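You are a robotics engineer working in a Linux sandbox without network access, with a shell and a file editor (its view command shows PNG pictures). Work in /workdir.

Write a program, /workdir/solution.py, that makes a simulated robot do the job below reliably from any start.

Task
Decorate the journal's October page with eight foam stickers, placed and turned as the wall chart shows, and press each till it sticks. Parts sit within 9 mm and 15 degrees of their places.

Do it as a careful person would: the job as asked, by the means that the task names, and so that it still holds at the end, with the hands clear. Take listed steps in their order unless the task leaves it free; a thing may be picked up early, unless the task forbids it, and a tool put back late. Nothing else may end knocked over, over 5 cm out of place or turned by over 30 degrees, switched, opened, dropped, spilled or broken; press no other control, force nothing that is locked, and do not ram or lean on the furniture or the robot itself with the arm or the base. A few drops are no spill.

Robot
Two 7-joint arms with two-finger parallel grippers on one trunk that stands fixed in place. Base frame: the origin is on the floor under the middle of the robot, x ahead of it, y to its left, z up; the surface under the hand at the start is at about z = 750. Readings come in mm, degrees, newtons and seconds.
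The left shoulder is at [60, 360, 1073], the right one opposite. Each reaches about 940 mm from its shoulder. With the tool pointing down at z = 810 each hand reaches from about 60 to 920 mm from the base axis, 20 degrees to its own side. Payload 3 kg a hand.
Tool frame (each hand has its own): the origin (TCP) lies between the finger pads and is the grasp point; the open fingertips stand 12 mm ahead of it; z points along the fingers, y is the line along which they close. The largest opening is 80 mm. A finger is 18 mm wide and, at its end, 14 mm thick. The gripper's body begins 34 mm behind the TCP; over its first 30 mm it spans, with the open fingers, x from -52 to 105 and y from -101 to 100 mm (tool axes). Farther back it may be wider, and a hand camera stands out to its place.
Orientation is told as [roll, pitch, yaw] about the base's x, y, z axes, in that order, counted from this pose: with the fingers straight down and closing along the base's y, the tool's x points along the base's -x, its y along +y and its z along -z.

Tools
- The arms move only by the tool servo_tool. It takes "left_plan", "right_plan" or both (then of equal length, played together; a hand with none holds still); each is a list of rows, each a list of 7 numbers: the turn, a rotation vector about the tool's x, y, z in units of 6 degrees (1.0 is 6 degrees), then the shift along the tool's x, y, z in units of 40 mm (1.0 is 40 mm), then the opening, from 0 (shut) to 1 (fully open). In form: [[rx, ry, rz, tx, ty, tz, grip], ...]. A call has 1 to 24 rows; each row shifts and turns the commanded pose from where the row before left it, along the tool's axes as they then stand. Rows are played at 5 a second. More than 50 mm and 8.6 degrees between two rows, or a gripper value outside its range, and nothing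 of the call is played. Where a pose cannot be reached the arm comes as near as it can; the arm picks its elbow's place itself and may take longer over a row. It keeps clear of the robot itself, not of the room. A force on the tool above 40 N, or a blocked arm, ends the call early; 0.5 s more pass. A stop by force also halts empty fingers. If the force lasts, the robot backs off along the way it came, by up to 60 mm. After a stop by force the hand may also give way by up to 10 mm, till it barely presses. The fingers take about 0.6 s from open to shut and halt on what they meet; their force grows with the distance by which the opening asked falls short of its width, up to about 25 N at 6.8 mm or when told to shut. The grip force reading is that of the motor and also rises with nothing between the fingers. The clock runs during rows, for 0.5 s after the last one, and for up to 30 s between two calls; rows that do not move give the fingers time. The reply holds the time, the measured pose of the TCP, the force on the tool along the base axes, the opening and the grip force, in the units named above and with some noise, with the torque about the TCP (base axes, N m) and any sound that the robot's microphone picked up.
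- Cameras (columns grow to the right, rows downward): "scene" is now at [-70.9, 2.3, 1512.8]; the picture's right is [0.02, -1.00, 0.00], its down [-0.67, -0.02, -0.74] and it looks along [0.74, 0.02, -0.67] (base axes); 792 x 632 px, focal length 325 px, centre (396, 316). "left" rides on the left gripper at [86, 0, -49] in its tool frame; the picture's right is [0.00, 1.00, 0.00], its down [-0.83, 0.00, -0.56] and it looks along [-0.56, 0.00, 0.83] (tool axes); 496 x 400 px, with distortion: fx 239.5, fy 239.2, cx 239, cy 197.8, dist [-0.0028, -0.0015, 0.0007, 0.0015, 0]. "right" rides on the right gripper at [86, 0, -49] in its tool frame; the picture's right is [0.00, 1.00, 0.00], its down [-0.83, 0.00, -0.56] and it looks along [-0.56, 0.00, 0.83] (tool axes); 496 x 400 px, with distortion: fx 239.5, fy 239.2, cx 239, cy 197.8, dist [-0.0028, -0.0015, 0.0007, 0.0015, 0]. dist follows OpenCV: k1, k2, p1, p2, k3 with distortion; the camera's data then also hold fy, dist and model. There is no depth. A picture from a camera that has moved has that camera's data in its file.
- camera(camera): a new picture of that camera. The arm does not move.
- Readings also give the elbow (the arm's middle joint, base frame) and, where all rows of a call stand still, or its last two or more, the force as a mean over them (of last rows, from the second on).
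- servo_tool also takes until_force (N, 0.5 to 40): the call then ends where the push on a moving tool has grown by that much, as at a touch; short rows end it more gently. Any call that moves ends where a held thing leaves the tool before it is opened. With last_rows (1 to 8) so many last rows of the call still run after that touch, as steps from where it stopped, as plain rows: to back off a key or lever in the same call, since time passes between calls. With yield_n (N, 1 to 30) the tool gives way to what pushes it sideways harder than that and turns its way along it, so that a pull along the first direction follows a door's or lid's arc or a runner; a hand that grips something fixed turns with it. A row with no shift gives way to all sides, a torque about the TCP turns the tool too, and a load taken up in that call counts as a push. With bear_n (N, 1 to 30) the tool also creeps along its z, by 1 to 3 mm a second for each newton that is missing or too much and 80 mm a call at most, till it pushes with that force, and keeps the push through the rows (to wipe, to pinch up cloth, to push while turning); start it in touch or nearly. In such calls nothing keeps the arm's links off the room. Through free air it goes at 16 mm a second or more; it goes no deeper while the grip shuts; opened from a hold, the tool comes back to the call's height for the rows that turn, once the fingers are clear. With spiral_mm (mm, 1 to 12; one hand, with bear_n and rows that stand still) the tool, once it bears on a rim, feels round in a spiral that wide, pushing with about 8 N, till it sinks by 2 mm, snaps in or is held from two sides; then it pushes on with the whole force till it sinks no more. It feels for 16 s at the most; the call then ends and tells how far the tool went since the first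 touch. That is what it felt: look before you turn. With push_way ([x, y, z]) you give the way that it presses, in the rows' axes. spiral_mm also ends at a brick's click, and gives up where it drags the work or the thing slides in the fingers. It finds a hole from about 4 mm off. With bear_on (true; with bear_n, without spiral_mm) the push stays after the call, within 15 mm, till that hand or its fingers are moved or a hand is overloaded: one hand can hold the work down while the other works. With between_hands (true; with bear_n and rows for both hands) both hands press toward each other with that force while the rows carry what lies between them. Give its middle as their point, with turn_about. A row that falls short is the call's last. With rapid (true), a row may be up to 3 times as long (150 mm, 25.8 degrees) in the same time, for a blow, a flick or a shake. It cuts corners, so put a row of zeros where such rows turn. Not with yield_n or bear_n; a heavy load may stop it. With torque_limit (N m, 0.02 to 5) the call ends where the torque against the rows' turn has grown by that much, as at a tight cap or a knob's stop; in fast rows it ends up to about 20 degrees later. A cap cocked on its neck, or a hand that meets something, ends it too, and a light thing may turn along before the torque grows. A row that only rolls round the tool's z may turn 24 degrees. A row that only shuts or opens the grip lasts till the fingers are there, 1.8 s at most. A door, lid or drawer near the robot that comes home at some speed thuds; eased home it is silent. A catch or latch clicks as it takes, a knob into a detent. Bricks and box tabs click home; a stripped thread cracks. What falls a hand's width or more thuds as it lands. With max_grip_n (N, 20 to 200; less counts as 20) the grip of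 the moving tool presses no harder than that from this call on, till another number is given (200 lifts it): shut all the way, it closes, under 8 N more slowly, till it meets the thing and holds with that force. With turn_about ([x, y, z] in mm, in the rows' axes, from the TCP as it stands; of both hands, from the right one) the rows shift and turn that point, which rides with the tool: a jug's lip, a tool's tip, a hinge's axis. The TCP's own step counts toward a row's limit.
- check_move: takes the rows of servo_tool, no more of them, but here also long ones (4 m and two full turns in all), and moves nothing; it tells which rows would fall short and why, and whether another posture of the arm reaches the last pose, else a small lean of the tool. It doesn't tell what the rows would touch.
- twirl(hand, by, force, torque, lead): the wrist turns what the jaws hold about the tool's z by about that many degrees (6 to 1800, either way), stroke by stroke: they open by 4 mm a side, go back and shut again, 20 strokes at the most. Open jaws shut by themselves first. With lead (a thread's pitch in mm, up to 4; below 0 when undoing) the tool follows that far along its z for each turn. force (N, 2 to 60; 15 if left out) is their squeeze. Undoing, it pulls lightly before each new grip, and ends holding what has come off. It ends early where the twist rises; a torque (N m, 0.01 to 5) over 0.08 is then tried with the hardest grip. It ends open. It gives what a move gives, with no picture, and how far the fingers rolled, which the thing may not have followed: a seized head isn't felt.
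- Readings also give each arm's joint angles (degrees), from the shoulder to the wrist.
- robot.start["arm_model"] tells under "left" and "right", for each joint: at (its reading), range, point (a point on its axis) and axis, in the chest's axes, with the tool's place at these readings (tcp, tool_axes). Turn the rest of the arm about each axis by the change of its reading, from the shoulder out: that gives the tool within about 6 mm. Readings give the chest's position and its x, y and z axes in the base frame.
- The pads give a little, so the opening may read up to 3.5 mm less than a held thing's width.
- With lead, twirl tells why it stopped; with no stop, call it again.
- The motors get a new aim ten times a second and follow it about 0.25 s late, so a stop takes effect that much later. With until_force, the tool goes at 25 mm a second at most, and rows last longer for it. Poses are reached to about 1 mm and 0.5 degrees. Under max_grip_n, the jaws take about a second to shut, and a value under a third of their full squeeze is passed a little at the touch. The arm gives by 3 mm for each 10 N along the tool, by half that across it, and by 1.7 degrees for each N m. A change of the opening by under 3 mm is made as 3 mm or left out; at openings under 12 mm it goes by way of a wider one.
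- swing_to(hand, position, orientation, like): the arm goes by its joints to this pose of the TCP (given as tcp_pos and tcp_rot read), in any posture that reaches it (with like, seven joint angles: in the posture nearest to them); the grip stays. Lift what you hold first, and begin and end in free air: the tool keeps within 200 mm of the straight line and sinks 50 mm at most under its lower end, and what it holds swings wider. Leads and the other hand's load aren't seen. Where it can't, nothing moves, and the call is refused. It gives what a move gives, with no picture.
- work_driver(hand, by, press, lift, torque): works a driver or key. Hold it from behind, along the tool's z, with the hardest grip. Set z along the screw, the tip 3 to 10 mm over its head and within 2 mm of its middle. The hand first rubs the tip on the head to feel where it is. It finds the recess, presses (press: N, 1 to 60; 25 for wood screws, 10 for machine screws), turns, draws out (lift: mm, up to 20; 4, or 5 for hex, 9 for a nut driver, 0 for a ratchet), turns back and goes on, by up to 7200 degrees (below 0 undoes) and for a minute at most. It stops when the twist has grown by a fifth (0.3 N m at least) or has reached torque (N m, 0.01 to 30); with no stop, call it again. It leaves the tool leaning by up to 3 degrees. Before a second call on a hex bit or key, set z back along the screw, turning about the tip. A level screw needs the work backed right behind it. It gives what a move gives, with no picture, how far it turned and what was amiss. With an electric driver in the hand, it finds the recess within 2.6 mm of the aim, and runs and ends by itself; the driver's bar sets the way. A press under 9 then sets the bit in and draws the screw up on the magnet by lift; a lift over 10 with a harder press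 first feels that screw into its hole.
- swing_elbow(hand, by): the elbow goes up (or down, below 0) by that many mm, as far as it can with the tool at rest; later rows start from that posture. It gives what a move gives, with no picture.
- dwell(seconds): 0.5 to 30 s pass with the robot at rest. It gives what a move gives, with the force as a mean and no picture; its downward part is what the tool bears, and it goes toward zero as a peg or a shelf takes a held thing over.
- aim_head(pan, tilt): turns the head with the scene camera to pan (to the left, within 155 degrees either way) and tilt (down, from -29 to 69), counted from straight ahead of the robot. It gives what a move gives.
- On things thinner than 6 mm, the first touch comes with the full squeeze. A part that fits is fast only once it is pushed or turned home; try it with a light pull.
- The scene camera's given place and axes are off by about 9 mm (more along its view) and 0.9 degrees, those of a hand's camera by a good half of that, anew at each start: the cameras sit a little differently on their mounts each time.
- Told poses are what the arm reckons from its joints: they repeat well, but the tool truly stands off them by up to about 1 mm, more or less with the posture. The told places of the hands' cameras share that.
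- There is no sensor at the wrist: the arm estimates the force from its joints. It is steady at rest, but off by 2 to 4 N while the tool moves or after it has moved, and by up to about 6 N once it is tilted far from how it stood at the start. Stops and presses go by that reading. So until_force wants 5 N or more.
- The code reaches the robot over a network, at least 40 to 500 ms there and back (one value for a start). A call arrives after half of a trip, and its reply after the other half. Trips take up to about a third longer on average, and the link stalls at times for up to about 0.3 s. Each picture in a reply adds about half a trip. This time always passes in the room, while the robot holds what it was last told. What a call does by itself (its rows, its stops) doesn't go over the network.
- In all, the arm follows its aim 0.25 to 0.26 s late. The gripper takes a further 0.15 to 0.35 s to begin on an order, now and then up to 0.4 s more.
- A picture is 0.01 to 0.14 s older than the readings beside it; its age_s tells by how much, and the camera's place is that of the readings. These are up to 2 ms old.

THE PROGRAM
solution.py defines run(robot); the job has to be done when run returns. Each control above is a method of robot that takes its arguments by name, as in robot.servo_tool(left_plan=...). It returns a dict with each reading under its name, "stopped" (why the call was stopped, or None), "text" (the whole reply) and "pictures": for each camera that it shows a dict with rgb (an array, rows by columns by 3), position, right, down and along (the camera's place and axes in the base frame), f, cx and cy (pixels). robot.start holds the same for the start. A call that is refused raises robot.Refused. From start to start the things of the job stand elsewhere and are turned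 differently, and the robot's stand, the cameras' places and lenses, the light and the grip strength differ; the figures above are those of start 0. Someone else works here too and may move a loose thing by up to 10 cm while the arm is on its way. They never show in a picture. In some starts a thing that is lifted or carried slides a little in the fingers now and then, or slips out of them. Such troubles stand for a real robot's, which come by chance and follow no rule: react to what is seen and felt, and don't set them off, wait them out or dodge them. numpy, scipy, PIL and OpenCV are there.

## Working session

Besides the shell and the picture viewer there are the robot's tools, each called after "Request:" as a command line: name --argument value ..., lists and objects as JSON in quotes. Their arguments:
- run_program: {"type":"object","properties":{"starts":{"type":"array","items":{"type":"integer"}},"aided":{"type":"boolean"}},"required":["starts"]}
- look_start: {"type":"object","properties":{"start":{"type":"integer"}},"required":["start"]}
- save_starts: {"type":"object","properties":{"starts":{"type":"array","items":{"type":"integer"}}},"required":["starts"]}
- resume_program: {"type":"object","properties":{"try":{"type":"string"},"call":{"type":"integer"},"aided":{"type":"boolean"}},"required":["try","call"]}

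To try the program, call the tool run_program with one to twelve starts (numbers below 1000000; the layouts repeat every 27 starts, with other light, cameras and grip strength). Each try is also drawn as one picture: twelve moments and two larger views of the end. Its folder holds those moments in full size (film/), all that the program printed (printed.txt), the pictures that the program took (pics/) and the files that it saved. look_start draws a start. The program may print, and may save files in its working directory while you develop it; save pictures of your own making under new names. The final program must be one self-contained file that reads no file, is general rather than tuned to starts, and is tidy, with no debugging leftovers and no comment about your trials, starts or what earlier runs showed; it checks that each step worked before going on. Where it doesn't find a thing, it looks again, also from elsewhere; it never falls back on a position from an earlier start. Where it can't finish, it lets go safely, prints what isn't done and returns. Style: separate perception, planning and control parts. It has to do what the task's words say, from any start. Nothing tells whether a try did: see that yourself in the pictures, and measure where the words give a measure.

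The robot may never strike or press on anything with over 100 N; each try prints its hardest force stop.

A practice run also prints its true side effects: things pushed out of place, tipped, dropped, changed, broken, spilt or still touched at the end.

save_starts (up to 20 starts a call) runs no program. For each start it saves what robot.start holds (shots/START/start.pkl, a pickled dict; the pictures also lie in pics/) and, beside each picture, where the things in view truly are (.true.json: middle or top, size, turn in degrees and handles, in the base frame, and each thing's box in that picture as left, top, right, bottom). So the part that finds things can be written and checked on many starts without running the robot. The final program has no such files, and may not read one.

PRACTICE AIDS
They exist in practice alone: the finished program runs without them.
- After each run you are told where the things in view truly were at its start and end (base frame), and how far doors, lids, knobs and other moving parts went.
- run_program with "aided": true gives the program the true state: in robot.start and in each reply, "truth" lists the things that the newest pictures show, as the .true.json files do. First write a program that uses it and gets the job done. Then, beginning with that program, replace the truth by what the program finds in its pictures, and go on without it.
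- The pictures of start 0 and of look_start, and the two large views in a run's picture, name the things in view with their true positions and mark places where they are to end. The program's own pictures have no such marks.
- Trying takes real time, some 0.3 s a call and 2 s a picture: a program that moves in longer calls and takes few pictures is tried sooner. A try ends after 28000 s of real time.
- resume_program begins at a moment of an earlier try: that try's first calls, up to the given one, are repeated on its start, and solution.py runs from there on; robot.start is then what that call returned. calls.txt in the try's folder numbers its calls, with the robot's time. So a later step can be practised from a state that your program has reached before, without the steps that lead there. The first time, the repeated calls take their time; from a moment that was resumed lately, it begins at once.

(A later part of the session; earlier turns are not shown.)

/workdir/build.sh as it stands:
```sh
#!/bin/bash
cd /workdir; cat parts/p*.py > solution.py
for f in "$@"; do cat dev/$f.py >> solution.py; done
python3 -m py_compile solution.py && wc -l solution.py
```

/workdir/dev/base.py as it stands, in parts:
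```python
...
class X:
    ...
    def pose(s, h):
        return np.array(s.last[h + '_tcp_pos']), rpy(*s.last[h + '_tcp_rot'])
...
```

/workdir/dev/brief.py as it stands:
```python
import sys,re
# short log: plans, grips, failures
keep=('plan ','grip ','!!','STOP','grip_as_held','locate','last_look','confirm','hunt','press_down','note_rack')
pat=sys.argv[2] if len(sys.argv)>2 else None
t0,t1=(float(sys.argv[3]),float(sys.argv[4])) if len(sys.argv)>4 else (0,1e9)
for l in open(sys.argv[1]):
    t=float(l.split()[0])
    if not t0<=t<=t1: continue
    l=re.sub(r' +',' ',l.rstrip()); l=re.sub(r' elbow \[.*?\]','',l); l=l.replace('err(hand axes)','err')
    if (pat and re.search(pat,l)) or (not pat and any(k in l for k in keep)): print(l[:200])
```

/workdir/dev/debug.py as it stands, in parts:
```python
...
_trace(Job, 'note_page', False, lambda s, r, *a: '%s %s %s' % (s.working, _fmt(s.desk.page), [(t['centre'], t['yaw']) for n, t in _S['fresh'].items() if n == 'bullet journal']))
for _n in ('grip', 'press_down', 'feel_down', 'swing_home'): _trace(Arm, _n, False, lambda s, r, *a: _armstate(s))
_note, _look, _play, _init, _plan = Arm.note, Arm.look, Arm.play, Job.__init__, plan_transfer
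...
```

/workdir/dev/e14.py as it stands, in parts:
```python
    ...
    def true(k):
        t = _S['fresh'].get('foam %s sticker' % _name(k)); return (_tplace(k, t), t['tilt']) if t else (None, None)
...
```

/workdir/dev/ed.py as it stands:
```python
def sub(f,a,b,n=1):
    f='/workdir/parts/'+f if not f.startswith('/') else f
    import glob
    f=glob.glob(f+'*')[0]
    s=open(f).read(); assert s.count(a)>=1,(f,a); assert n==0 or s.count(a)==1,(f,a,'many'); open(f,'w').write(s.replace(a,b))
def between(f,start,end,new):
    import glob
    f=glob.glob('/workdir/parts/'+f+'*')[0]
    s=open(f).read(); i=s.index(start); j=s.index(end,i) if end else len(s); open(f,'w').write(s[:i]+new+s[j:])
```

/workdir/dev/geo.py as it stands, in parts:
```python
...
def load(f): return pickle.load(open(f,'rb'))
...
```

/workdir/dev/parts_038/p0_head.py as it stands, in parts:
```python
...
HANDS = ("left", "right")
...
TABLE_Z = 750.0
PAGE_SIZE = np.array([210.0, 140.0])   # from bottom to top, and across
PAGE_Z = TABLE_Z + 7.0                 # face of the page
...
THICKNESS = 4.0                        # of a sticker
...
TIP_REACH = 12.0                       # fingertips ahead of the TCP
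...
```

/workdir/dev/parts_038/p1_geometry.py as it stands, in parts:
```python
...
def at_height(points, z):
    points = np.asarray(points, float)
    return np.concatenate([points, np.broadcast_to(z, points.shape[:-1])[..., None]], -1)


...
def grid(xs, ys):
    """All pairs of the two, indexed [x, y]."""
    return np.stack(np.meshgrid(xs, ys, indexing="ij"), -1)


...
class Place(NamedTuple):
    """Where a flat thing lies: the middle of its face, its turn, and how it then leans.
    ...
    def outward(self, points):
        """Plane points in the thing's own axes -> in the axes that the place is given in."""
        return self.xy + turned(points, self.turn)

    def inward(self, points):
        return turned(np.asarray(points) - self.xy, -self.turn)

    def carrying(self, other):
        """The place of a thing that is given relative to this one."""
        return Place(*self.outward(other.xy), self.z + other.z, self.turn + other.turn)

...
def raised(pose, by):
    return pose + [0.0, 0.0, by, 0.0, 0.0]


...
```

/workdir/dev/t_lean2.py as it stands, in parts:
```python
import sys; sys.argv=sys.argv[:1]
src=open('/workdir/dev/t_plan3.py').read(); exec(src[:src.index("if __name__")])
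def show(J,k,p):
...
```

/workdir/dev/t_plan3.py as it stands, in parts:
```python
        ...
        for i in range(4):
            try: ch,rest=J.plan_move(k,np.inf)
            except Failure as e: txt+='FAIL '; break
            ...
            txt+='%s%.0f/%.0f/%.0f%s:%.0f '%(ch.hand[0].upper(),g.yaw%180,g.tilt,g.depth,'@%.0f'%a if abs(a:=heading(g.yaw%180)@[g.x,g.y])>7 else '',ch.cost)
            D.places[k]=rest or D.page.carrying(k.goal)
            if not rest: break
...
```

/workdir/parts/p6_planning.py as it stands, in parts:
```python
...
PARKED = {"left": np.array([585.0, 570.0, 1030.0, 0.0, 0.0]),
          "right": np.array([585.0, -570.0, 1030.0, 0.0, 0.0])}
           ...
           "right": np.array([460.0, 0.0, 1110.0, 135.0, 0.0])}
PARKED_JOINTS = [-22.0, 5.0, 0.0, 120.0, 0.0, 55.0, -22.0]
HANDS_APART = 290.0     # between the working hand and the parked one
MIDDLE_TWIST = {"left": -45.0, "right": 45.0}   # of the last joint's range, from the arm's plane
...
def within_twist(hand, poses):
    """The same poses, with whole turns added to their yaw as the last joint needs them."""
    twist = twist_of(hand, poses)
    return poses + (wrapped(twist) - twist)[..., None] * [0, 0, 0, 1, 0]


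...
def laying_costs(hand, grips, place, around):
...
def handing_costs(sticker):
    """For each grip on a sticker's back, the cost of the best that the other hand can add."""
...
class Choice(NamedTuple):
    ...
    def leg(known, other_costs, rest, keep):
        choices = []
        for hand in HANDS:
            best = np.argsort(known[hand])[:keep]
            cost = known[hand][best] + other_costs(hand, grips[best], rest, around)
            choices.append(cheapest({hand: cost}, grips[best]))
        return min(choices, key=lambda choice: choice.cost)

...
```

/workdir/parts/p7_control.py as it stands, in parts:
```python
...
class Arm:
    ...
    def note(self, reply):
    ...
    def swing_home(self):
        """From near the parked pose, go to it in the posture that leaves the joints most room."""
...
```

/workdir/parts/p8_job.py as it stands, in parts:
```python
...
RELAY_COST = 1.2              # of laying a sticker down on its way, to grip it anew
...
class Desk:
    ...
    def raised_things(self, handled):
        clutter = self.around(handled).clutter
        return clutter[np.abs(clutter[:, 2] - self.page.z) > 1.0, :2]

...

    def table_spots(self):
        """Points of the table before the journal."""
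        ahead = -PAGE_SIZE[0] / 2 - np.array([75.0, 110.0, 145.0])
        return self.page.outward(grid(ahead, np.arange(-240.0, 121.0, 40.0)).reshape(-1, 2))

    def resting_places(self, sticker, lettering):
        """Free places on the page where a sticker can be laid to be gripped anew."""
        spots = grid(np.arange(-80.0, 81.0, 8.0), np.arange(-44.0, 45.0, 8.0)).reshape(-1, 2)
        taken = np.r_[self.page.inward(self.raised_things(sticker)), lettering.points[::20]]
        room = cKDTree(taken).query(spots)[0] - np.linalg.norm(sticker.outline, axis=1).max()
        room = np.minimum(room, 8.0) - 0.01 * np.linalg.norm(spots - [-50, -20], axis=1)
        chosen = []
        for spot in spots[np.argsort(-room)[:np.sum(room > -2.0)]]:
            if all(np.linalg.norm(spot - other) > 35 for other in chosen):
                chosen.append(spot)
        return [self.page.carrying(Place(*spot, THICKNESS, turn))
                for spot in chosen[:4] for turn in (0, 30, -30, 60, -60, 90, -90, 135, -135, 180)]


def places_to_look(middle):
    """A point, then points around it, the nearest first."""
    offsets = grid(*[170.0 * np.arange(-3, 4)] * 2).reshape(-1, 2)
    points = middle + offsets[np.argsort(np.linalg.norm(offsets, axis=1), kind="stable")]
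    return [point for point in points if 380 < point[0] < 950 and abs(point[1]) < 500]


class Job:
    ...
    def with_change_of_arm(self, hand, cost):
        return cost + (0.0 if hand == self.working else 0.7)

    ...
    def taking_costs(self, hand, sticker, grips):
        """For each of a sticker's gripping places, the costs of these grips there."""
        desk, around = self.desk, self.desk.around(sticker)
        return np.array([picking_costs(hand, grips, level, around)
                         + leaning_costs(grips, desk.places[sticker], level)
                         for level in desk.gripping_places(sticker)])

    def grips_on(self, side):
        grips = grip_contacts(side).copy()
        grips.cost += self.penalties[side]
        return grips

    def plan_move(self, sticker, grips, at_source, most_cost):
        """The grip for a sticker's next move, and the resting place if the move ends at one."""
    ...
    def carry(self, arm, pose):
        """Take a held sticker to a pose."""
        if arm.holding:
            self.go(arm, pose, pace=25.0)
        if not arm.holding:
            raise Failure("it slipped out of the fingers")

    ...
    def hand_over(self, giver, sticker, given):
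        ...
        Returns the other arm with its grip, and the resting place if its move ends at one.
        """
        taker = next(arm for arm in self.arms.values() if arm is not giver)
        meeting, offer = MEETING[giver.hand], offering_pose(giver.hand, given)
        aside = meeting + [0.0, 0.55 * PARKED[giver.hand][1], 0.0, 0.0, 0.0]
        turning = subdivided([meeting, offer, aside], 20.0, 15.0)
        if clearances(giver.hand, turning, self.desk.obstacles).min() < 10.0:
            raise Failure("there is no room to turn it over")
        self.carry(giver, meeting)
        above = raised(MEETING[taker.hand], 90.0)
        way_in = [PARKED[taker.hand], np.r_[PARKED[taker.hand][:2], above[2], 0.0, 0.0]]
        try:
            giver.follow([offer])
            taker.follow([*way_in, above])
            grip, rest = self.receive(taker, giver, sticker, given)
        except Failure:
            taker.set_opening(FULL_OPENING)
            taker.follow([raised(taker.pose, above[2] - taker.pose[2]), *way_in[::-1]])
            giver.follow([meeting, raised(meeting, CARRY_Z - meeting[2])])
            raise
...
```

```bash
cd /workdir && cat runs/042_start201[23]/fin.txt; grep -n -m1 -A60 " transfer " runs/042_start2012/log.txt | cut -c1-260
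```

```text
ice l: FAIL(no grip on it is within reach and clear ) t72 NO off 355.5 117 | FAIL(no grip on it is within reach and clear ) t235 NO off 354.3 118 | FAIL(no grip on it is within reach and clear ) t333 NO off 354.5 122 | 
donut: FAIL(no grip on it is within reach and clear ) t421 NO off 395.9 153 | FAIL(no grip on it is within reach and clear ) t522 NO off 393.3 158 | FAIL(no grip on it is within reach and clear ) t610 NO off 392.8 160 | 
cupca: FAIL(no grip on it is within reach and clear ) t702 NO off 384.1 148 | FAIL(no grip on it is within reach and clear ) t835 NO off 384.2 147 | FAIL(no grip on it is within reach and clear ) t922 NO off 384.9 155 | 
chees: FAIL(no grip on it is within reach and clear ) t1015 NO off 334.4 86 | FAIL(no grip on it is within reach and clear ) t1100 NO off 340.1 92 | FAIL(no grip on it is within reach and clear ) t1195 NO off 340.1 92 | 
ice l: t83 flip off 129.8 29 | t256 flip off 129.0 1 | t363 flip off 130.4 49 | 
macar: t480 flip off 103.6 1 | t650 flip off 0.1 0 | t755 flip off 1.5 6 | 
ice c: t876 flip off 152.8 31 | t1048 flip off 155.7 30 | FAIL(the right arm falls short of a pose) t1176 NO off 349.5 34 | 
cupca: t1279 flip off 3.4 1 | t1467 flip off 34.5 132 | t1583 flip off 3.0 4 | 
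8:  72.4 c45    transfer ice lolly inf
9-  72.4 c45      plan [1.88 [[-0.13 left <x0.4 y-2.0 yaw240 t0 d5.0 o35.4 w32.4 c-0.6>] (544.9 299.8 761.0 -0.4)]]
10-  72.4 c45      pick left ice lolly <x0.4 y-2.0 yaw240 t0 d5.0 o35.4 w32.4 c-0.6>
11-  81.8 c48         last_look left ice lolly [7.00 12.00] -> (779.7 65.1 782.0 21.0) TRUE back [781.0, 68.0, 780.0] yaw -89.0 tilt 0
12-  86.7 c50         feel_down [780.8  63.4 786.  -99.    0. ] 11.00 -> False left pose [780.7  63.2 785.5 -98.9  -0.2] F [ 0.4  0.1 -0.4] open 44.0 asked 44.4 sq 0.1 elbow [  0  75  45  53 -49  66 -60]
13-  91.7 c53        squeeze_to 26.4: 26.6/5.8 26.6/5.7 26.6/5.7
14-  91.7 c53         grip 32.37 6.00 -> True left pose [780.9  63.1 785.8 -98.9  -0.2] F [ 0.7  0.2 -0.7] open 26.6 asked 26.4 sq 5.7 elbow [  0  75  45  53 -49  66 -60]
15-  93.8 c54      lay left ice lolly <x0.4 y-2.0 yaw240 t0 d5.0 o35.4 w32.4 c-0.6> (-56.0 -28.0 4.0 0.0)
16- 102.2 c57         note_page View -> True left (604.7 329.5 757.0 -0.1) [([605.0, 330.0, 753.0], -90.0)]
17- 106.1 c59         grip_as_held left ice lolly <x0.4 y-2.0 yaw240 t0 d5.0 o35.4 w32.4 c-0.6> -> <x0.5 y-1.8 yaw-119 t0 d5.0 o35.4 w32.4 c-0.6> TRUE back [551.0, 305.0, 779.0] yaw -110.0 tilt 0
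18- 109.8 c61         feel_down [ 549.1  299.8  769.  -119.5    0. ] 4.00 4.50 -> True left pose [ 549.1  300.1  769.9 -119.6    0. ] F [1.8 0.7 1.5] open 26.6 asked 26.4 sq 5.8 elbow [-52  45  52 130 -67  38 -68]
19- 122.6 c68     note_page View -> True left (604.5 331.3 757.0 -0.1) []
20- 122.6 c68     locate ice lolly -> (548.7 304.5 761.0 0.3) off [129.66 0.38] TRUE (549.8 303.5 761.0 1.0) tilt 0 err(hand axes) [-0.3 -1.5] -1
21- 122.6 c68    transfer ice lolly inf
22- 122.6 c68      plan [0.82 [[0.82 left <x-0.8 y2.3 yaw342 t0 d0.0 o30.4 w30.4 c1.0>] None]]
23- 122.6 c68      pick left ice lolly <x-0.8 y2.3 yaw342 t0 d0.0 o30.4 w30.4 c1.0>
24- 131.9 c71         last_look left ice lolly [7.00 12.00] -> (548.7 302.3 761.0 0.7) TRUE back [551.0, 305.0, 759.0] yaw -109.0 tilt 0
25- 136.0 c73         feel_down [547.8 304.6 769.  -17.3   0. ] 4.00 4.50 -> True left pose [547.2 303.9 769.9 -17.6   0.4] F [ 0.8  0.5 -0.3] open 39.8 asked 39.4 sq 0.1 elbow [-38  35  38 133 -50  27  24]
26- 137.8 c74        STOP stopped in row 3 (left hand): the held thing left the tool; the comman left pose [547.2 303.9 770.  -17.6   0.4] F [ 0.9  0.4 -0.4] open 25.7 asked 25.9 sq 3.7 elbow [-38  35  38 133 -50  27  24]
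27- 142.0 c77        squeeze_to 25.9: !25.7/3.7 25.7/3.9 25.7/3.7 25.7/3.6
28- 142.0 c77         grip 30.39 4.50 -> True left pose [547.2 303.9 770.  -17.6   0.4] F [ 1.   0.4 -0.4] open 25.7 asked 25.9 sq 3.6 elbow [-38  35  38 133 -50  27  24]
29- 143.7 c78      hand_over left ice lolly <x-0.8 y2.3 yaw342 t0 d0.0 o30.4 w30.4 c1.0>
30- 163.6 c83        receive right left ice lolly <x-0.8 y2.3 yaw342 t0 d0.0 o30.4 w30.4 c1.0>
31- 164.9 c85          offer expected (459.4 3.3 1121.8 387.2) seen ('(460.8 4.6 1121.8 26.8)', 0.68) TRUE back [462.0, 4.0, 1120.0] yaw 137.0 tilt 180
32- 164.9 c85          plan [inf [[inf left <x3.0 y-1.6 yaw0 t0 d0.0 o31.6 w31.6 c6.0>] None]]
33- 164.9 c85          !! receive Impasse no grip on it is within reach and clear of other things
34- 181.9 c89        !! hand_over Impasse no grip on it is within reach and clear of other things
35- 181.9 c89      !! transfer Impasse no grip on it is within reach and clear of other things
36- 181.9 c89    let_go
37- 207.3 c98     note_rack View (777.2 19.9 778.0 1.7) -> None (777.2 19.9 778.0 1.7) rails [-55.    5.3  74.4]
38- 207.3 c98    hunt ice lolly
39- 235.2 c111      confirm tint (457.2 2.3 754.0 -116.6) -> [(457.2 1.7 754.0 -116.9) [View View]] 
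40- 235.2 c111    note_litter [View View] [457.2   1.7] 80.00 -> None 428
41- 235.2 c111    locate ice lolly -> (457.2 1.7 754.0 -116.9) off [355.46 116.84] TRUE (457.2 0.8 754.0 -117.0) tilt 0 err(hand axes) [-0.6 -0.6] 0
42- 235.2 c111   transfer ice lolly inf
43- 235.2 c111     plan [1.42 [[1.42 left <x-0.8 y2.3 yaw342 t0 d0.0 o30.4 w30.4 c1.6>] None]]
44- 235.2 c111     pick left ice lolly <x-0.8 y2.3 yaw342 t0 d0.0 o30.4 w30.4 c1.6>
45- 254.3 c117        last_look left ice lolly [7.00 12.00] -> (456.7 0.6 754.0 -117.0) TRUE back [458.0, -1.0, 752.0] yaw 133.0 tilt 0
46- 263.6 c120        feel_down [ 459.1    0.3  762.  -135.     0. ] 28.00 4.50 -> True left pose [ 459.5   -0.3  763.1 -134.6    0.2] F [ 1.6 -0.4  0.6] open 39.8 asked 39.4 sq 0.0 elbow [ -94  -41  141  123   51   32 -127]
47- 265.5 c121       STOP stopped in row 3 (left hand): the held thing left the tool; the comman left pose [ 459.5   -0.3  763.3 -134.6    0.2] F [ 1.  -0.5  0.1] open 25.7 asked 25.9 sq 3.7 elbow [ -94  -41  141  123   51   32 -127]
48- 269.7 c124       squeeze_to 25.9: !25.7/3.7 25.7/3.6 25.7/3.4 25.7/3.7
49- 269.7 c124        grip 30.39 4.50 -> True left pose [ 459.5   -0.3  763.3 -134.6    0.2] F [ 0.8 -0.5 -0. ] open 25.7 asked 25.9 sq 3.7 elbow [ -94  -41  141  123   51   32 -127]
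50- 271.4 c125     hand_over left ice lolly <x-0.8 y2.3 yaw342 t0 d0.0 o30.4 w30.4 c1.6>
51- 290.2 c130       receive right left ice lolly <x-0.8 y2.3 yaw342 t0 d0.0 o30.4 w30.4 c1.6>
52- 291.4 c132         offer expected (460.0 1.9 1122.1 386.8) seen ('(460.6 2.7 1122.1 29.0)', 0.66) TRUE back [462.0, 2.0, 1120.0] yaw 137.0 tilt 180
53- 291.4 c132         plan [inf [[inf left <x3.0 y-1.6 yaw0 t0 d0.0 o31.6 w31.6 c6.0>] None]]
54- 291.4 c132         !! receive Impasse no grip on it is within reach and clear of other things
55- 309.8 c137       !! hand_over Impasse no grip on it is within reach and clear of other things
56- 309.8 c137     !! transfer Impasse no grip on it is within reach and clear of other things
57- 309.8 c137   let_go
58- 325.2 c144    note_rack View (777.2 19.9 778.0 1.7) -> None (777.2 19.9 778.0 1.7) rails [-55.    5.3  74.4]
59- 325.2 c144   hunt ice lolly
60- 332.8 c153      confirm tint (458.7 3.1 754.0 -118.1) -> [(458.5 2.1 754.0 -118.0) [View View]] 
61- 332.8 c153    note_litter [View View] [458.5   2.1] 80.00 -> None 389
62- 332.8 c153    locate ice lolly -> (458.5 2.1 754.0 -118.0) off [354.31 117.89] TRUE (458.2 1.8 754.0 -118.0) tilt 0 err(hand axes) [-0.4 -0.1] 0
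63- 332.8 c153   transfer ice lolly inf
64- 332.8 c153     plan [2.02 [[2.02 left <x-0.8 y2.3 yaw342 t0 d0.0 o30.4 w30.4 c2.2>] None]]
65- 332.8 c153     pick left ice lolly <x-0.8 y2.3 yaw342 t0 d0.0 o30.4 w30.4 c2.2>
66- 341.5 c157        last_look left ice lolly [7.00 12.00] -> (458.0 1.1 754.0 -118.1) TRUE back [459.0, 0.0, 752.0] yaw 132.0 tilt 0
67- 350.6 c160        feel_down [ 460.4    0.7  762.  -136.1    0. ] 28.00 4.50 -> True left pose [ 460.3    1.3  762.9 -136.     0.1] F [ 1.1 -0.9  1.5] open 39.0 asked 39.4 sq 0.0 elbow [  0  40  37 124 -49  31 -60]
68- 352.4 c161       STOP stopped in row 2 (left hand): the held thing left the tool; the comman left pose [ 460.4    1.4  763.1 -136.     0.1] F [ 1.1 -0.6  1.6] open 25.7 asked 25.9 sq 3.7 elbow [  0  40  37 124 -49  31 -60]
```

```bash
cd /workdir && grep -n "offer exp\|!!" runs/042_start2013/log.txt | cut -c1-220; python3 dev/brief.py runs/042_start2013/log.txt . 1195 1250 | cut -c1-250; grep "offer exp" runs/042_start2012/log.txt | cut -c1-200
```

```text
32: 195.4 c90          offer expected (462.1 0.3 1121.8 657.0) seen ('(463.9 -0.6 1121.8 -63.0)', 0.6) TRUE back [464.0, -1.0, 1121.0] yaw 47.0 tilt 180
52: 300.6 c132         offer expected (463.0 -0.6 1122.7 62.8) seen ('(461.5 -2.9 1122.7 62.6)', 0.99) TRUE (461.7 -1.8 1123.0 63.0) tilt 0 err(hand axes) [0.9 0.7] -0
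73: 408.5 c174         offer expected (460.6 -1.4 1122.0 387.0) seen None TRUE back [466.0, -7.0, 1122.0] yaw 119.0 tilt 180
109: 588.9 c246         offer expected (458.6 -0.9 1122.6 405.1) seen None TRUE back [462.0, -1.0, 1122.0] yaw 135.0 tilt 180
130: 694.6 c289         offer expected (458.3 1.1 1121.5 315.1) seen ('(457.2 -1.8 1121.5 -44.6)', 0.98) TRUE (456.9 -0.1 1122.0 -44.0) tilt 0 err(hand axes) [1.  1.4] -1
151: 806.7 c333         offer expected (461.2 -0.9 1123.2 315.0) seen ('(461.3 -1.5 1123.2 -45.9)', 0.51) TRUE back [464.0, -2.0, 1123.0] yaw 45.0 tilt 180
187: 985.2 c404         offer expected (463.4 1.6 1122.1 411.0) seen ('(464.5 0.1 1122.1 48.9)', 0.63) TRUE back [462.0, 1.0, 1121.0] yaw 129.0 tilt 180
208:1100.2 c449         offer expected (455.9 1.5 1121.4 129.0) seen ('(454.0 -1.1 1121.4 130.3)', 0.99) TRUE (454.4 0.4 1121.0 130.0) tilt 0 err(hand axes) [1.4 0.9] 0
228:1238.7 c499       !! hand_over OutOfReach the right arm falls short of a pose
229:1238.7 c499     !! transfer OutOfReach the right arm falls short of a pose
261:1404.0 c567         offer expected (458.2 2.8 1124.0 327.0) seen ('(458.6 1.2 1124.0 -32.2)', 0.59) TRUE back [461.0, 2.0, 1123.0] yaw 36.0 tilt 180
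283:1509.2 c611         offer expected (459.3 0.5 1121.4 302.8) seen ('(457.0 -2.2 1121.4 -63.0)', 0.97) TRUE (457.4 -0.6 1121.0 -62.0) tilt 0 err(hand axes) [1.4 0.9] -1
305:1634.4 c660         offer expected (457.9 2.4 1124.3 327.1) seen ('(458.7 1.4 1124.3 -31.8)', 0.59) TRUE back [461.0, 2.0, 1123.0] yaw 36.0 tilt 179
1195.4 c483 last_look right ice cream [7.00 12.00] -> (526.5 249.5 761.0 -30.7) TRUE back [523.0, 250.0, 759.0] yaw -111.0 tilt 0
1200.7 c485 feel_down [532.1 246.8 769. 137.3 0. ] 4.00 4.50 -> True right pose [532.2 247.2 768.5 137.2 0.1] F [-2.8 -1.1 0.7] open 50.8 asked 50.5 sq 0.0
1202.4 c486 STOP stopped in row 2 (right hand): the held thing left the tool; the comma right pose [532.2 247.2 768.5 137.2 0.1] F [-2.8 -1. 0.2] open 30.2 asked 37.0 sq 12.3
1206.9 c489 squeeze_to 37.0: !30.2/12.3 37.1/1.9 37.1/2.7 37.4/1.9
1206.9 c489 grip 41.47 4.50 -> True right pose [532.2 247.2 768.5 137.2 0.1] F [-2.7 -1. -0.1] open 37.4 asked 37.0 sq 1.9
1208.7 c490 hand_over right ice cream <x6.3 y0.6 yaw168 t0 d0.0 o41.5 w41.5 c0.5>
1238.7 c499 !! hand_over OutOfReach the right arm falls short of a pose
1238.7 c499 !! transfer OutOfReach the right arm falls short of a pose
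1238.7 c499 let_go
 164.9 c85          offer expected (459.4 3.3 1121.8 387.2) seen ('(460.8 4.6 1121.8 26.8)', 0.68) TRUE back [462.0, 4.0, 1120.0] yaw 137.0 tilt 180
 291.4 c132         offer expected (460.0 1.9 1122.1 386.8) seen ('(460.6 2.7 1122.1 29.0)', 0.66) TRUE back [462.0, 2.0, 1120.0] yaw 137.0 tilt 180
 378.3 c172         offer expected (459.4 2.2 1122.1 387.2) seen ('(458.8 2.4 1122.1 34.3)', 0.69) TRUE back [461.0, 2.0, 1120.0] yaw 142.0 tilt 180
 479.4 c216         offer expected (460.3 -2.3 1122.2 93.1) seen ('(462.7 1.2 1122.2 114.1)', 0.6) TRUE back [462.0, 2.0, 1120.0] yaw -154.0 tilt 180
 569.7 c257         offer expected (460.2 -1.2 1121.8 68.9) seen ('(460.7 0.8 1121.8 67.9)', 0.69) TRUE back [461.0, 1.0, 1120.0] yaw 158.0 tilt 180
 658.1 c298         offer expected (458.1 -2.2 1122.4 69.0) seen ('(458.3 -1.2 1122.4 69.4)', 0.63) TRUE back [459.0, 0.0, 1121.0] yaw 159.0 tilt 180
 796.5 c363         offer expected (457.4 -2.1 1124.6 57.1) seen ('(458.2 -2.3 1124.6 59.9)', 0.6) TRUE back [458.0, -1.0, 1122.0] yaw 128.0 tilt 180
 882.3 c403         offer expected (458.4 -2.1 1124.6 56.9) seen ('(457.9 -0.2 1124.6 57.3)', 0.6) TRUE back [459.0, 0.0, 1124.0] yaw 126.0 tilt 180
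 968.6 c443         offer expected (457.9 -2.8 1124.0 57.2) seen ('(457.4 0.2 1124.0 58.3)', 0.61) TRUE back [459.0, 1.0, 1124.0] yaw 127.0 tilt 179
1060.5 c485         offer expected (460.9 1.5 1123.7 357.0) seen ('(461.5 2.3 1123.7 -12.0)', 0.53) TRUE back [460.0, 2.0, 1122.0] yaw 86.0 tilt 179
1155.5 c525         offer expected (459.2 -2.6 1123.6 177.2) seen None TRUE back [461.0, -2.0, 1122.0] yaw -93.0 tilt 180
1241.8 c565         offer expected (459.5 -1.9 1124.6 177.3) seen None TRUE back [461.0, -1.0, 1124.0] yaw -93.0 tilt 180
```

View /workdir/runs/042_start2013/film.png

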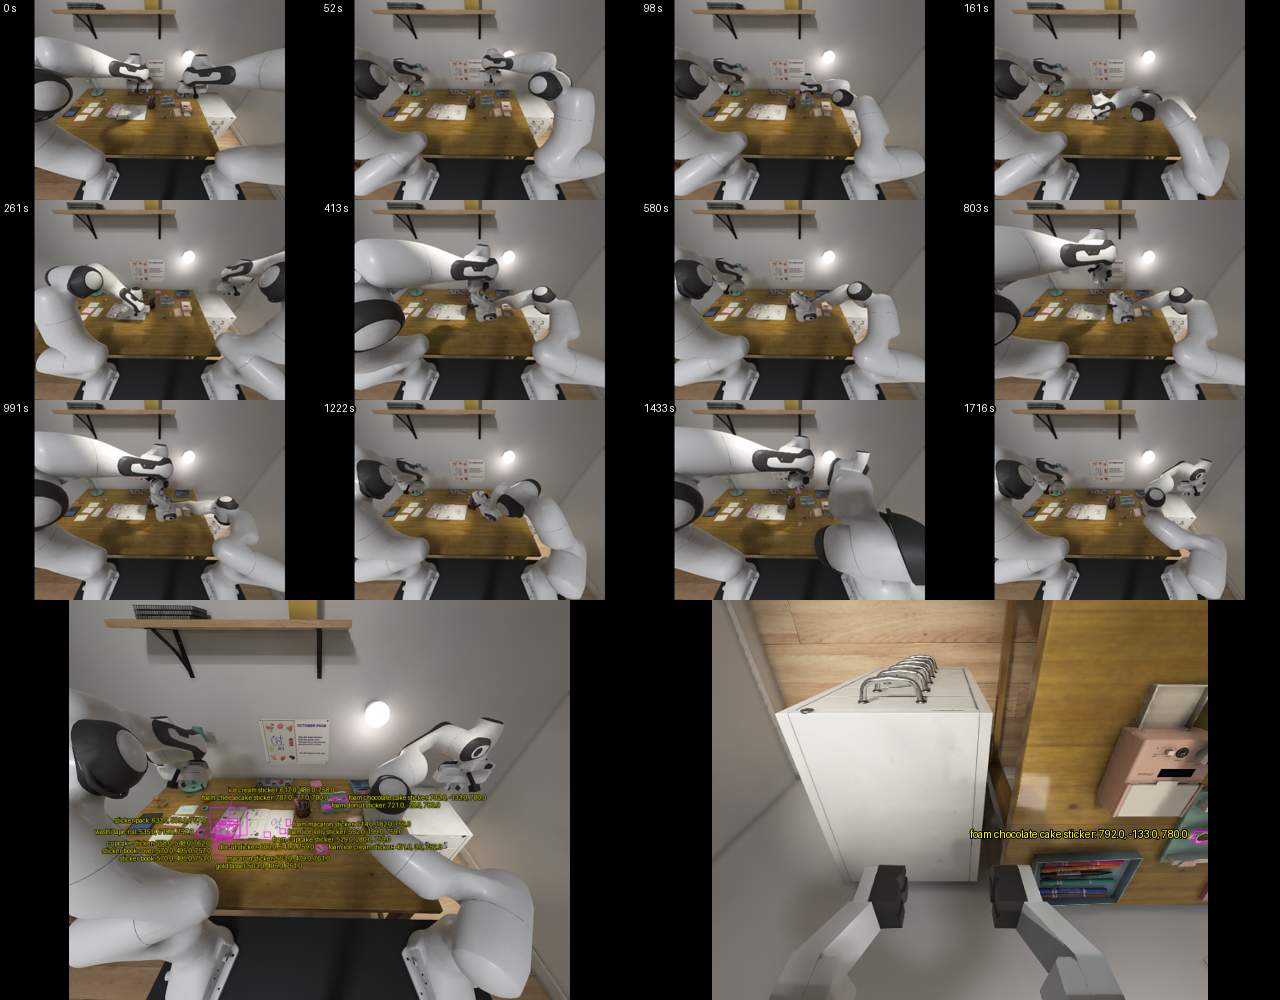

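```bash
cd /workdir && awk '$2>=1205 && $2<=1245' runs/042_start2013/calls.txt | cut -c1-200; sed -n 222,236p runs/042_start2013/log.txt | cut -c1-240; grep -B3 "hand_over [lr]" runs/042_start201[23]/log.txt | grep " grip " | sed 's/.*True //' | awk '{print}' | sed 's/F \[.*elbow//' | cut -c1-150; cat dev/e22.py; cat runs/041*/fin.txt | head -40
```

```text
489 1205.7 s servo_tool
490 1206.9 s servo_tool
491 1208.7 s servo_tool
492 1213.7 s servo_tool
493 1215.1 s servo_tool
494 1220.7 s servo_tool
495 1222.1 s servo_tool
496 1225.1 s servo_tool
497 1228.5 s servo_tool
498 1234.1 s servo_tool
499 1237.3 s servo_tool
500 1238.7 s servo_tool
501 1243.5 s servo_tool
502 1244.9 s servo_tool
1195.4 c483        last_look right ice cream [7.00 12.00] -> (526.5 249.5 761.0 -30.7) TRUE back [523.0, 250.0, 759.0] yaw -111.0 tilt 0
1200.7 c485        feel_down [532.1 246.8 769.  137.3   0. ] 4.00 4.50 -> True right pose [532.2 247.2 768.5 137.2   0.1] F [-2.8 -1.1  0.7] open 50.8 asked 50.5 sq 0.0 elbow [-100  -78  126   56   58   67 -104]
1202.4 c486       STOP stopped in row 2 (right hand): the held thing left the tool; the comma right pose [532.2 247.2 768.5 137.2   0.1] F [-2.8 -1.   0.2] open 30.2 asked 37.0 sq 12.3 elbow [-100  -78  126   57   58   67 -104]
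1206.9 c489       squeeze_to 37.0: !30.2/12.3 37.1/1.9 37.1/2.7 37.4/1.9
1206.9 c489        grip 41.47 4.50 -> True right pose [532.2 247.2 768.5 137.2   0.1] F [-2.7 -1.  -0.1] open 37.4 asked 37.0 sq 1.9 elbow [-100  -78  126   57   58   67 -104]
1208.7 c490     hand_over right ice cream <x6.3 y0.6 yaw168 t0 d0.0 o41.5 w41.5 c0.5>
1238.7 c499       !! hand_over OutOfReach the right arm falls short of a pose
1238.7 c499     !! transfer OutOfReach the right arm falls short of a pose
1238.7 c499   let_go
1265.2 c508    note_rack View (781.0 -69.7 778.0 6.4) -> None (781.0 -69.7 778.0 6.4) rails [-54.5   5.5  73.5]
1265.2 c508   hunt ice cream
1274.1 c517      confirm tint (454.8 3.0 754.0 -34.0) -> [(454.4 3.4 754.0 -34.0) [View View]] 
1274.1 c517    note_litter [View View] [454.4   3.4] 80.00 -> None 146
1274.1 c517    locate ice cream -> (454.4 3.4 754.0 -34.0) off [349.51 33.89] TRUE (454.6 3.6 754.0 -34.0) tilt 0 err(hand axes) [-0.   0.3] -0
1278.8 c519    note_rack View (781.0 -69.7 778.0 6.4) -> None (780.2 -71.8 778.0 6.2) rails [-54.5   5.5  73.5]
left pose [547.2 303.9 770.  -17.6   0.4]  [-38  35  38 133 -50  27  24]
left pose [ 459.5   -0.3  763.3 -134.6    0.2]  [ -94  -41  141  123   51   32 -127]
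left pose [ 460.4    1.4  763.1 -136.1    0.1]  [  0  40  37 124 -49  31 -60]
left pose [722.4  67.3 791.4  50.2   0.2]  [ 15  52  10  81 -11  47  79]
left pose [ 459.4   -2.4  767.5 -183.8   -0.3]  [   3   39   35  124  -45   30 -110]
left pose [ 458.5   -1.4  768.4 -133.7    8.1]  [ 11  36  29 124 -50  32 -53]
left pose [543.4 302.5 772.2  13.   20.1]  [ -6  30  11 124   0  45  17]
left pose [ 456.8   -3.1  775.1 -135.5   20.1]  [ 32  31  11 123 -50  35 -48]
left pose [ 456.1   -2.5  774.8 -134.7   13.9]  [ 34  30   8 125 -40  28 -57]
left pose [783.2  12.2 793.6 -50.7 -14.1]  [ 22  62   3  65   4  39 -30]
left pose [462.5   2.8 778.6  45.5  14.2]  [ 41  30  -1 125  32  29  57]
left pose [ 458.2   -3.   779.  -135.8   14.1]  [ 53  30  -9 127 -22  24 -69]
right pose [548.1 203.7 768.9 -16.8  -0.2]  [ 40  59  11  71 -13  49  72]
left pose [550.1 201.5 770.  -11.3   0.1]  [ -1  29  16 131 -22  21  22]
right pose [550.5 197.9 769.   73.2  -0.2]  [ 30  62  26  72 -30  52 -10]
right pose [536.7 248.9 768.6  90.3   0. ]  [ 40  68  20  57 -23  57 -29]
left pose [537.7 250.6 770.1 -91.    0. ]  [  3  26   7 137 -11  17 -69]
right pose [609.3 180.4 770.   -0.4  -7.9]  [ 37  62  12  68 -22  46  57]
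right pose [526.5 247.2 768.6 125.8   0. ]  [ 25  76  50  59 -55  65 -53]
left pose [530.6 253.6 770.2  53.4   0. ]  [ 17  25  -3 138   5  15  62]
right pose [532.2 247.2 768.5 137.2   0.1]  [-100  -78  126   57   58   67 -104]
right pose [533.1 239.6 770.5 236.5  20.1]  [-112  -58  161   83   37   23 -208]
left pose [ 529.1  279.9  770.2 -101.1   -0.1]  [  0  25   7 139 -11  15 -83]
right pose [530.1 242.4 771.3 144.4  20.1]  [ -93  -80  123   59   41   61 -100]

def run(robot):
    job = Job(robot)
    for arm in job.arms.values():
        arm.follow([raised(arm.pose, max(1050.0 - arm.pose[2], 0.0)), PARKED[arm.hand]])
    for hand, other in (HANDS, HANDS[::-1]):
        g, t = job.arms[hand], job.arms[other]
        side = np.sign(SHOULDER[hand][1])
        M = np.array([460.0, 0.0, 1110.0])
        yaw = bearing(M[:2] - SHOULDER[hand][:2]) - side * 90
        g.set_opening(22.0)
        try:
            g.follow([np.r_[M, yaw, 0.0]]); _log(_armstate(g))
            for tilt in (-60, -120, -155, -180, -205, -180):
                g.follow([np.r_[M, yaw, tilt]]); _log(_armstate(g), g.elbow)
            tp = within_twist(other, np.r_[M[:2], M[2] + 24 - 9, yaw + 90 + (180 if abs(wrapped(twist_of(other, np.r_[M, yaw + 90, 0]))) > 90 else 0), 0.0])
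            t.set_opening(42.0)
            t.follow([raised(PARKED[other], 170.0), raised(tp, 70.0), raised(tp, 35.0)]); _log(_armstate(t))
            t.look(); robot.camera(camera='scene')
            try:
                t.follow([tp], pace=4.0); _log(_armstate(t)); _log(_armstate(g)); t.look()
                t.set_opening(28.0); _log(_armstate(t))
                g.set_opening(34.0); _log(_armstate(g))
            except Failure as e: _log('FAIL', e, _armstate(t))
            t.follow([raised(tp, 70.0), raised(PARKED[other], 170.0), PARKED[other]])
            g.follow([np.r_[M, yaw, 0.0]]); _log(_armstate(g))
            g.follow([PARKED[hand]]); _log(_armstate(g))
        except Failure as e:
            _log('FAIL', e, _armstate(g), _armstate(t)); robot.camera(camera='scene')
            g.swing_home(); t.swing_home()cat: 'runs/041*/fin.txt': No such file or directory
```

```bash
cd /workdir && cat runs/041*/log.txt | cut -c1-220 | sed 's/F \[[^]]*\]//; s/open.*elbow//' | head -32; grep -n "swing_home" parts/*
```

```text
  15.2 c4     left pose [ 459.7    0.3 1110.2 -132.2    0. ]   [ 27  -3  14 116   0  67 -90] z1393
  18.0 c5     left pose [ 460.4    0.4 1110.3 -131.9  -60.1]   [  18    6    5  113   55   88 -124] z1378 [ 168.  316. 1378.]
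  20.8 c6     left pose [ 459.7   -1.1 1109.9 -131.9 -120.2]   [   9   28   10  114   89  123 -135] z1313 [ 276.   311.  1312.9]
  24.0 c8     left pose [ 459.8    0.  1110.8 -132.1 -155. ]   [   6   41   19  116  107  141 -133] z1259 [ 322.1  299.9 1259.1]
  25.8 c9     left pose [ 459.9   -0.6 1109.8 -131.8 -180.4]   [   3   50   32  118  120  151 -129] z1219 [ 345.   297.1 1219. ]
  27.6 c10    left pose [ 460.4    0.2 1109.9 -132.1 -204.7]   [   0   61   48  119  131  157 -125] z1174 [ 364.   299.  1174.1]
  29.3 c11    left pose [ 459.7    0.4 1110.1 -132.1 -179.8]   [   4   50   32  118  121  151 -129] z1221 [ 343.9  295.1 1221. ]
  40.1 c14    right pose [ 460.5   -0.  1160.8  138.2   -0.1]   [ 27  -4  14 110   1  74 -97] z1394
  43.2 c16    right pose [ 459.8    0.2 1125.1  138.2   -0.1]   [ 27  -3  14 114   1  69 -97] z1394
  43.2 c16    left pose [ 459.7    0.4 1110.1 -132.1 -179.8]   [   4   50   32  118  121  151 -129] z1221
  45.8 c18    right pose [ 459.6    0.2 1125.4  137.8    0.2]   [ 27  -4  14 115   0  68 -96] z1394
  47.9 c19    left pose [ 459.8    0.3 1110.1 -132.1 -179.9]   [   4   50   32  118  121  151 -129] z1221
  62.5 c23    left pose [ 459.6    0.3 1109.6 -132.     0.1]   [ 27  -3  13 116   0  66 -90] z1393
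  68.5 c25    left pose [ 585.   569.7 1030.8    0.1    0.2]   [ -8   5 -14 117   1  56 -22] z1380
  76.9 c28    right pose [ 459.8   -0.3 1110.3  131.8   -0.1]   [ 26  -3  15 116   1  66 -90] z1393
  79.6 c29    right pose [ 459.9   -0.6 1110.5  132.1  -60.2]   [  18    6    5  113   55   89 -124] z1378 [ 168.1 -315.8 1377.9]
  82.4 c30    right pose [ 460.1   -0.2 1109.1  132.3 -120. ]   [   8   28   10  114   88  123 -135] z1312 [ 276.9 -311.8 1312. ]
  84.6 c31    right pose [ 460.5   -0.  1110.5  131.8 -154.9]   [   6   41   20  116  107  141 -134] z1259 [ 322.9 -302.9 1258.8]
  86.4 c32    right pose [ 459.8    0.4 1110.   131.9 -179.9]   [   3   51   33  118  119  150 -130] z1218 [ 345.9 -299.1 1218. ]
  88.2 c33    right pose [ 460.4   -0.4 1109.9  131.9 -204.9]   [   0   62   49  119  130  156 -125] z1174 [ 364.9 -301.9 1173.8]
  90.0 c34    right pose [ 460.     0.6 1109.8  132.  -180. ]   [   3   50   32  118  120  151 -129] z1219 [ 345.1 -297.2 1218.9]
  99.4 c37    left pose [ 459.8   -0.2 1160.2 -138.1   -0.2]   [ 30  -4  10 110   1  73 -96] z1394
 102.5 c39    left pose [ 460.    -0.4 1124.7 -138.1    0.2]   [ 30  -3  11 114   0  69 -96] z1393
 102.5 c39    right pose [ 460.     0.6 1109.8  132.  -180. ]   [   3   50   32  118  120  151 -129] z1219
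 105.2 c41    left pose [ 459.9   -0.5 1124.9 -138.1    0.2]   [ 30  -3  11 114   0  69 -96] z1393
 107.6 c42    right pose [ 459.9    0.4 1109.8  132.  -180. ]   [   3   50   32  118  120  151 -129] z1219
 122.2 c46    right pose [ 459.4   -0.4 1109.8  132.    -0.1]   [ 26  -3  14 116   1  66 -90] z1393
 128.2 c48    right pose [ 585.1 -570.3 1030.2    0.     0.1]   [ -9   5 -13 118   1  56 -22] z1380
parts/p7_control.py:94:    def swing_home(self):
parts/p8_job.py:182:            arm.swing_home()
```

```bash
cd /workdir && cat > /tmp/ed1.py <<'EOF'
exec(open('/workdir/dev/ed.py').read())
sub('p7','''    def swing_home(self):
        """From near the parked pose, go to it in the posture that leaves the joints most room."""
        try:
            self.note(self.robot.swing_to(
                hand=self.hand, position=PARKED[self.hand][:3].tolist(),
                orientation=[0.0, 0.0, 0.0], like=PARKED_JOINTS))
''','''    def unwind(self, pose, joints):
        """From near an upright pose, go to it in the posture nearest to these joint angles."""
        try:
            self.note(self.robot.swing_to(hand=self.hand, position=pose[:3].tolist(),
                                          orientation=[0.0, 0.0, float(pose[3])], like=joints))
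''')
sub('p8','arm.swing_home()','arm.unwind(PARKED[arm.hand], PARKED_JOINTS)')
sub('p6','''PARKED_JOINTS = [-22.0, 5.0, 0.0, 120.0, 0.0, 55.0, -22.0]
''','''PARKED_JOINTS = [-22.0, 5.0, 0.0, 120.0, 0.0, 55.0, -22.0]    # postures with room in all joints
MEETING_JOINTS = [27.0, -3.0, 14.0, 116.0, 0.0, 67.0, -93.0]
''')
sub('p8','''        self.carry(giver, meeting)
''','''        self.carry(giver, meeting)
        if giver.wound_up:
            giver.unwind(meeting, MEETING_JOINTS)
''')
sub('p8','''    def table_spots(self):
        """Points of the table before the journal."""
        ahead = -PAGE_SIZE[0] / 2 - np.array([75.0, 110.0, 145.0])
        return self.page.outward(grid(ahead, np.arange(-240.0, 121.0, 40.0)).reshape(-1, 2))

    def resting_places(self, sticker, lettering):
        """Free places on the page where a sticker can be laid to be gripped anew."""
        spots = grid(np.arange(-80.0, 81.0, 8.0), np.arange(-44.0, 45.0, 8.0)).reshape(-1, 2)
        taken = np.r_[self.page.inward(self.raised_things(sticker)), lettering.points[::20]]
        room = cKDTree(taken).query(spots)[0] - np.linalg.norm(sticker.outline, axis=1).max()
        room = np.minimum(room, 8.0) - 0.01 * np.linalg.norm(spots - [-50, -20], axis=1)
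        chosen = []
        for spot in spots[np.argsort(-room)[:np.sum(room > -2.0)]]:
            if all(np.linalg.norm(spot - other) > 35 for other in chosen):
                chosen.append(spot)
        return [self.page.carrying(Place(*spot, THICKNESS, turn))
                for spot in chosen[:4] for turn in (0, 30, -30, 60, -60, 90, -90, 135, -135, 180)]
''','''    def resting_places(self, sticker, lettering):
        """Free places to lay a sticker on and grip it anew: on the page, then on the table."""
        taken = cKDTree(np.r_[self.page.inward(self.raised_things(sticker)), lettering.points[::20]])

        def free_spots(xs, ys, liked):
            spots, chosen = grid(xs, ys).reshape(-1, 2), []
            room = taken.query(spots)[0] - np.linalg.norm(sticker.outline, axis=1).max()
            merit = np.minimum(room, 8.0) - 0.01 * np.linalg.norm(spots - liked, axis=1)
            for spot in spots[np.argsort(-merit)[:np.sum(merit > -2.0)]]:
                if all(np.linalg.norm(spot - other) > 35 for other in chosen):
                    chosen.append(spot)
            return chosen

        on_page = free_spots(np.arange(-80.0, 81.0, 8.0), np.arange(-44.0, 45.0, 8.0), (-50, -20))
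        on_table = free_spots([-180.0, -220.0], np.arange(-240.0, 1.0, 60.0), (-180, -180))
        spots = [*at_height(on_page[:4], THICKNESS).reshape(-1, 3),
                 *at_height(on_table[:2], TABLE_Z + THICKNESS - PAGE_Z).reshape(-1, 3)]
        return [self.page.carrying(Place(*spot, turn))
                for spot in spots for turn in (0, 30, -30, 60, -60, 90, -90, 135, -135, 180)]
''')
EOF
grep -n "resting_places\|table_spots" parts/* dev/e19.py dev/debug.py; python3 - <<'EOF'
import json,glob
for s in (0,):
    T={}
    for f in glob.glob(f'/workdir/shots/{s}/pics/*.true.json'):
        for t in json.load(open(f))['things']: T[t['name']]=t
    for n,t in T.items():
        c=t.get('centre') or t.get('top')
        if c and c[0]<640 and 740<c[2]<800 and abs(c[1])<500: print(n,c,t.get('size'),t.get('yaw'))
EOF
```

```text
parts/p8_job.py:113:    def table_spots(self):
parts/p8_job.py:118:    def resting_places(self, sticker, lettering):
parts/p8_job.py:447:        rests = desk.resting_places(sticker, self.lettering)
parts/p8_job.py:493:        for rest in self.desk.resting_places(sticker, self.lettering):
parts/p8_job.py:612:            spots = at_height(desk.table_spots(), TABLE_Z + THICKNESS)
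parts/p8_job.py:613:            ends = [end, *desk.resting_places(sticker, self.lettering),
```

View /workdir/start0/pics/000_scene.png

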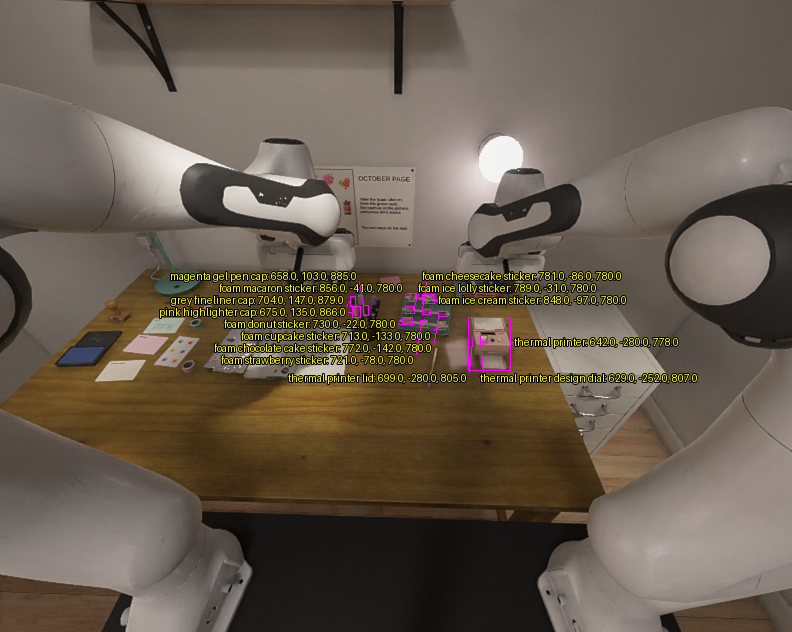

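```bash
cd /workdir && cat >> /tmp/ed1.py <<'EOF'
sub('p8','''            spots = at_height(desk.table_spots(), TABLE_Z + THICKNESS)
            ends = [end, *desk.resting_places(sticker, self.lettering),
                    *(Place(*spot, planned.turn) for spot in spots)]
            end = next((end for end in ends
''','''            end = next((end for end in (end, *desk.resting_places(sticker, self.lettering))
''')
sub('p8','''            pose = within_twist(hand, np.array([*rest.xy, PAGE_Z + TIP_REACH, rest.turn, 0.0]))
''','''            pose = within_twist(hand, raised(np.r_[rest[:4], 0.0], TIP_REACH - THICKNESS))
''')
sub('p8','''        if sticker.up is sticker.back:
            at_end = dict.fromkeys(HANDS, handing_costs(sticker))
        else:
            goal = desk.page.carrying(sticker.goal)
            at_end = {hand: laying_costs(hand, grips, goal, around) for hand in HANDS}
''','''        goal = desk.page.carrying(sticker.goal)
        at_end = {hand: laying_costs(hand, grips, goal, around) for hand in HANDS}
        if sticker.up is sticker.back:
            at_end = {giver: handing_costs(sticker) + min(at_end[taker].min(), 2 * RELAY_COST)
                      for giver, taker in (HANDS, HANDS[::-1])}
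''')
sub('p6','''    least = relay_cost + sum(min(map(np.min, costs.values())) for costs in (firsts, seconds))
    for rest in rests:
        if total <= least + 0.3:
            break
        first = leg(firsts, laying_costs, rest, 40)
        cost = relay_cost + first.cost + leg(seconds, picking_costs, rest, 30).cost
''','''    least = sum(min(map(np.min, costs.values())) for costs in (firsts, seconds))
    for rest in rests:
        detour = relay_cost + TABLE_COST * (rest.z < PAGE_Z)
        if total <= least + detour + 0.3:
            break
        first = leg(firsts, laying_costs, rest, 40)
        cost = detour + first.cost + leg(seconds, picking_costs, rest, 30).cost
''')
sub('p6','''HANDING_DEPTH = 5.0 ''','''TABLE_COST = 8.0     # of laying a sticker down off the page
HANDING_DEPTH = 5.0 ''')
sub('p8','''        taken = cKDTree(np.r_[self.page.inward(self.raised_things(sticker)), lettering.points[::20]])
''','''        things = self.page.inward(self.raised_things(sticker))
        taken = cKDTree(np.r_[things, lettering.points[::20]])
''')
EOF
python3 /tmp/ed1.py && sed -i "s/'swing_home'/'unwind'/" dev/debug.py && python3 - <<'EOF'
s=open('/workdir/dev/t_plan3.py').read()
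s=s.replace("try: ch,rest=J.plan_move(k,np.inf)","try: G=J.grips_on(k.up); ch,rest=J.plan_move(k,G,{h:J.with_change_of_arm(h,J.taking_costs(h,k,G)).min(0) for h in HANDS},np.inf)")
s=s.replace("D.places[k]=rest or","txt+='T ' if rest and rest.z<757 else ''\n            D.places[k]=rest or")
open('/workdir/dev/t_plan3.py','w').write(s)
EOF
./build.sh debug e23; time python3 dev/t_plan3.py 0 12 13 14 21 | cut -c1-330
```

```text
2427 solution.py
 0 dy   0 rack 781,-86 | icc R66/-14/5@-11:4 L96/0/0:1 | dot L72/0/5:3 | icl R54/-8/5:1 L114/-25/0:6 | mar R0/25/2@-12:6 | stw L84/-14/5:1 | cua R114/0/5:-0 L108/0/0:2 | chs R132/0/0:4 | cho R72/0/5:1 
12 dy  50 rack 749,-26 | icc R66/-14/5@-11:3 L96/0/0:1 | dot L72/0/5:3 L114/0/0:0 | icl L54/0/5:0 L114/-25/0:7 | mar L0/-14/0:8 | stw L84/0/5:-0 | cua L108/0/2:1 | chs L132/0/0:4 | cho R72/0/5:2 
13 dy   0 rack 749,-92 | icc R96/-14/5:2 L96/0/0:1 | dot L120/0/0:4 | icl R60/0/5:1 L114/-25/0:6 | mar R72/-20/8:3 R0/-8/0:0 | stw L84/0/5:1 | cua R114/0/5:-0 L108/0/0:2 | chs R132/0/0:4 | cho R72/0/5:1 
14 dy 100 rack 783,13 | icc L12/40/2@9:18 L96/0/0:0 | dot L66/-8/5:4 | icl L54/0/5:0 L114/-25/0:6 | mar L0/20/2@-11:6 L0/-8/0:0 | stw L84/0/5:-0 | cua L108/0/2:1 | chs L132/-8/0:5 | cho R72/-14/5:3 
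21 dy  50 rack 755,-12 | icc R60/-20/8@-7:5 L96/0/0:1 | dot L66/0/5:3 L114/0/0:0 | icl L54/0/5:0 L114/-25/0:7 | mar L102/-14/5:4 | stw L84/0/5:-0 | cua L108/0/2:1 | chs L132/0/0:4 | cho R72/0/5:2 
real	0m30.404s
user	0m29.326s
sys	0m1.200s
```

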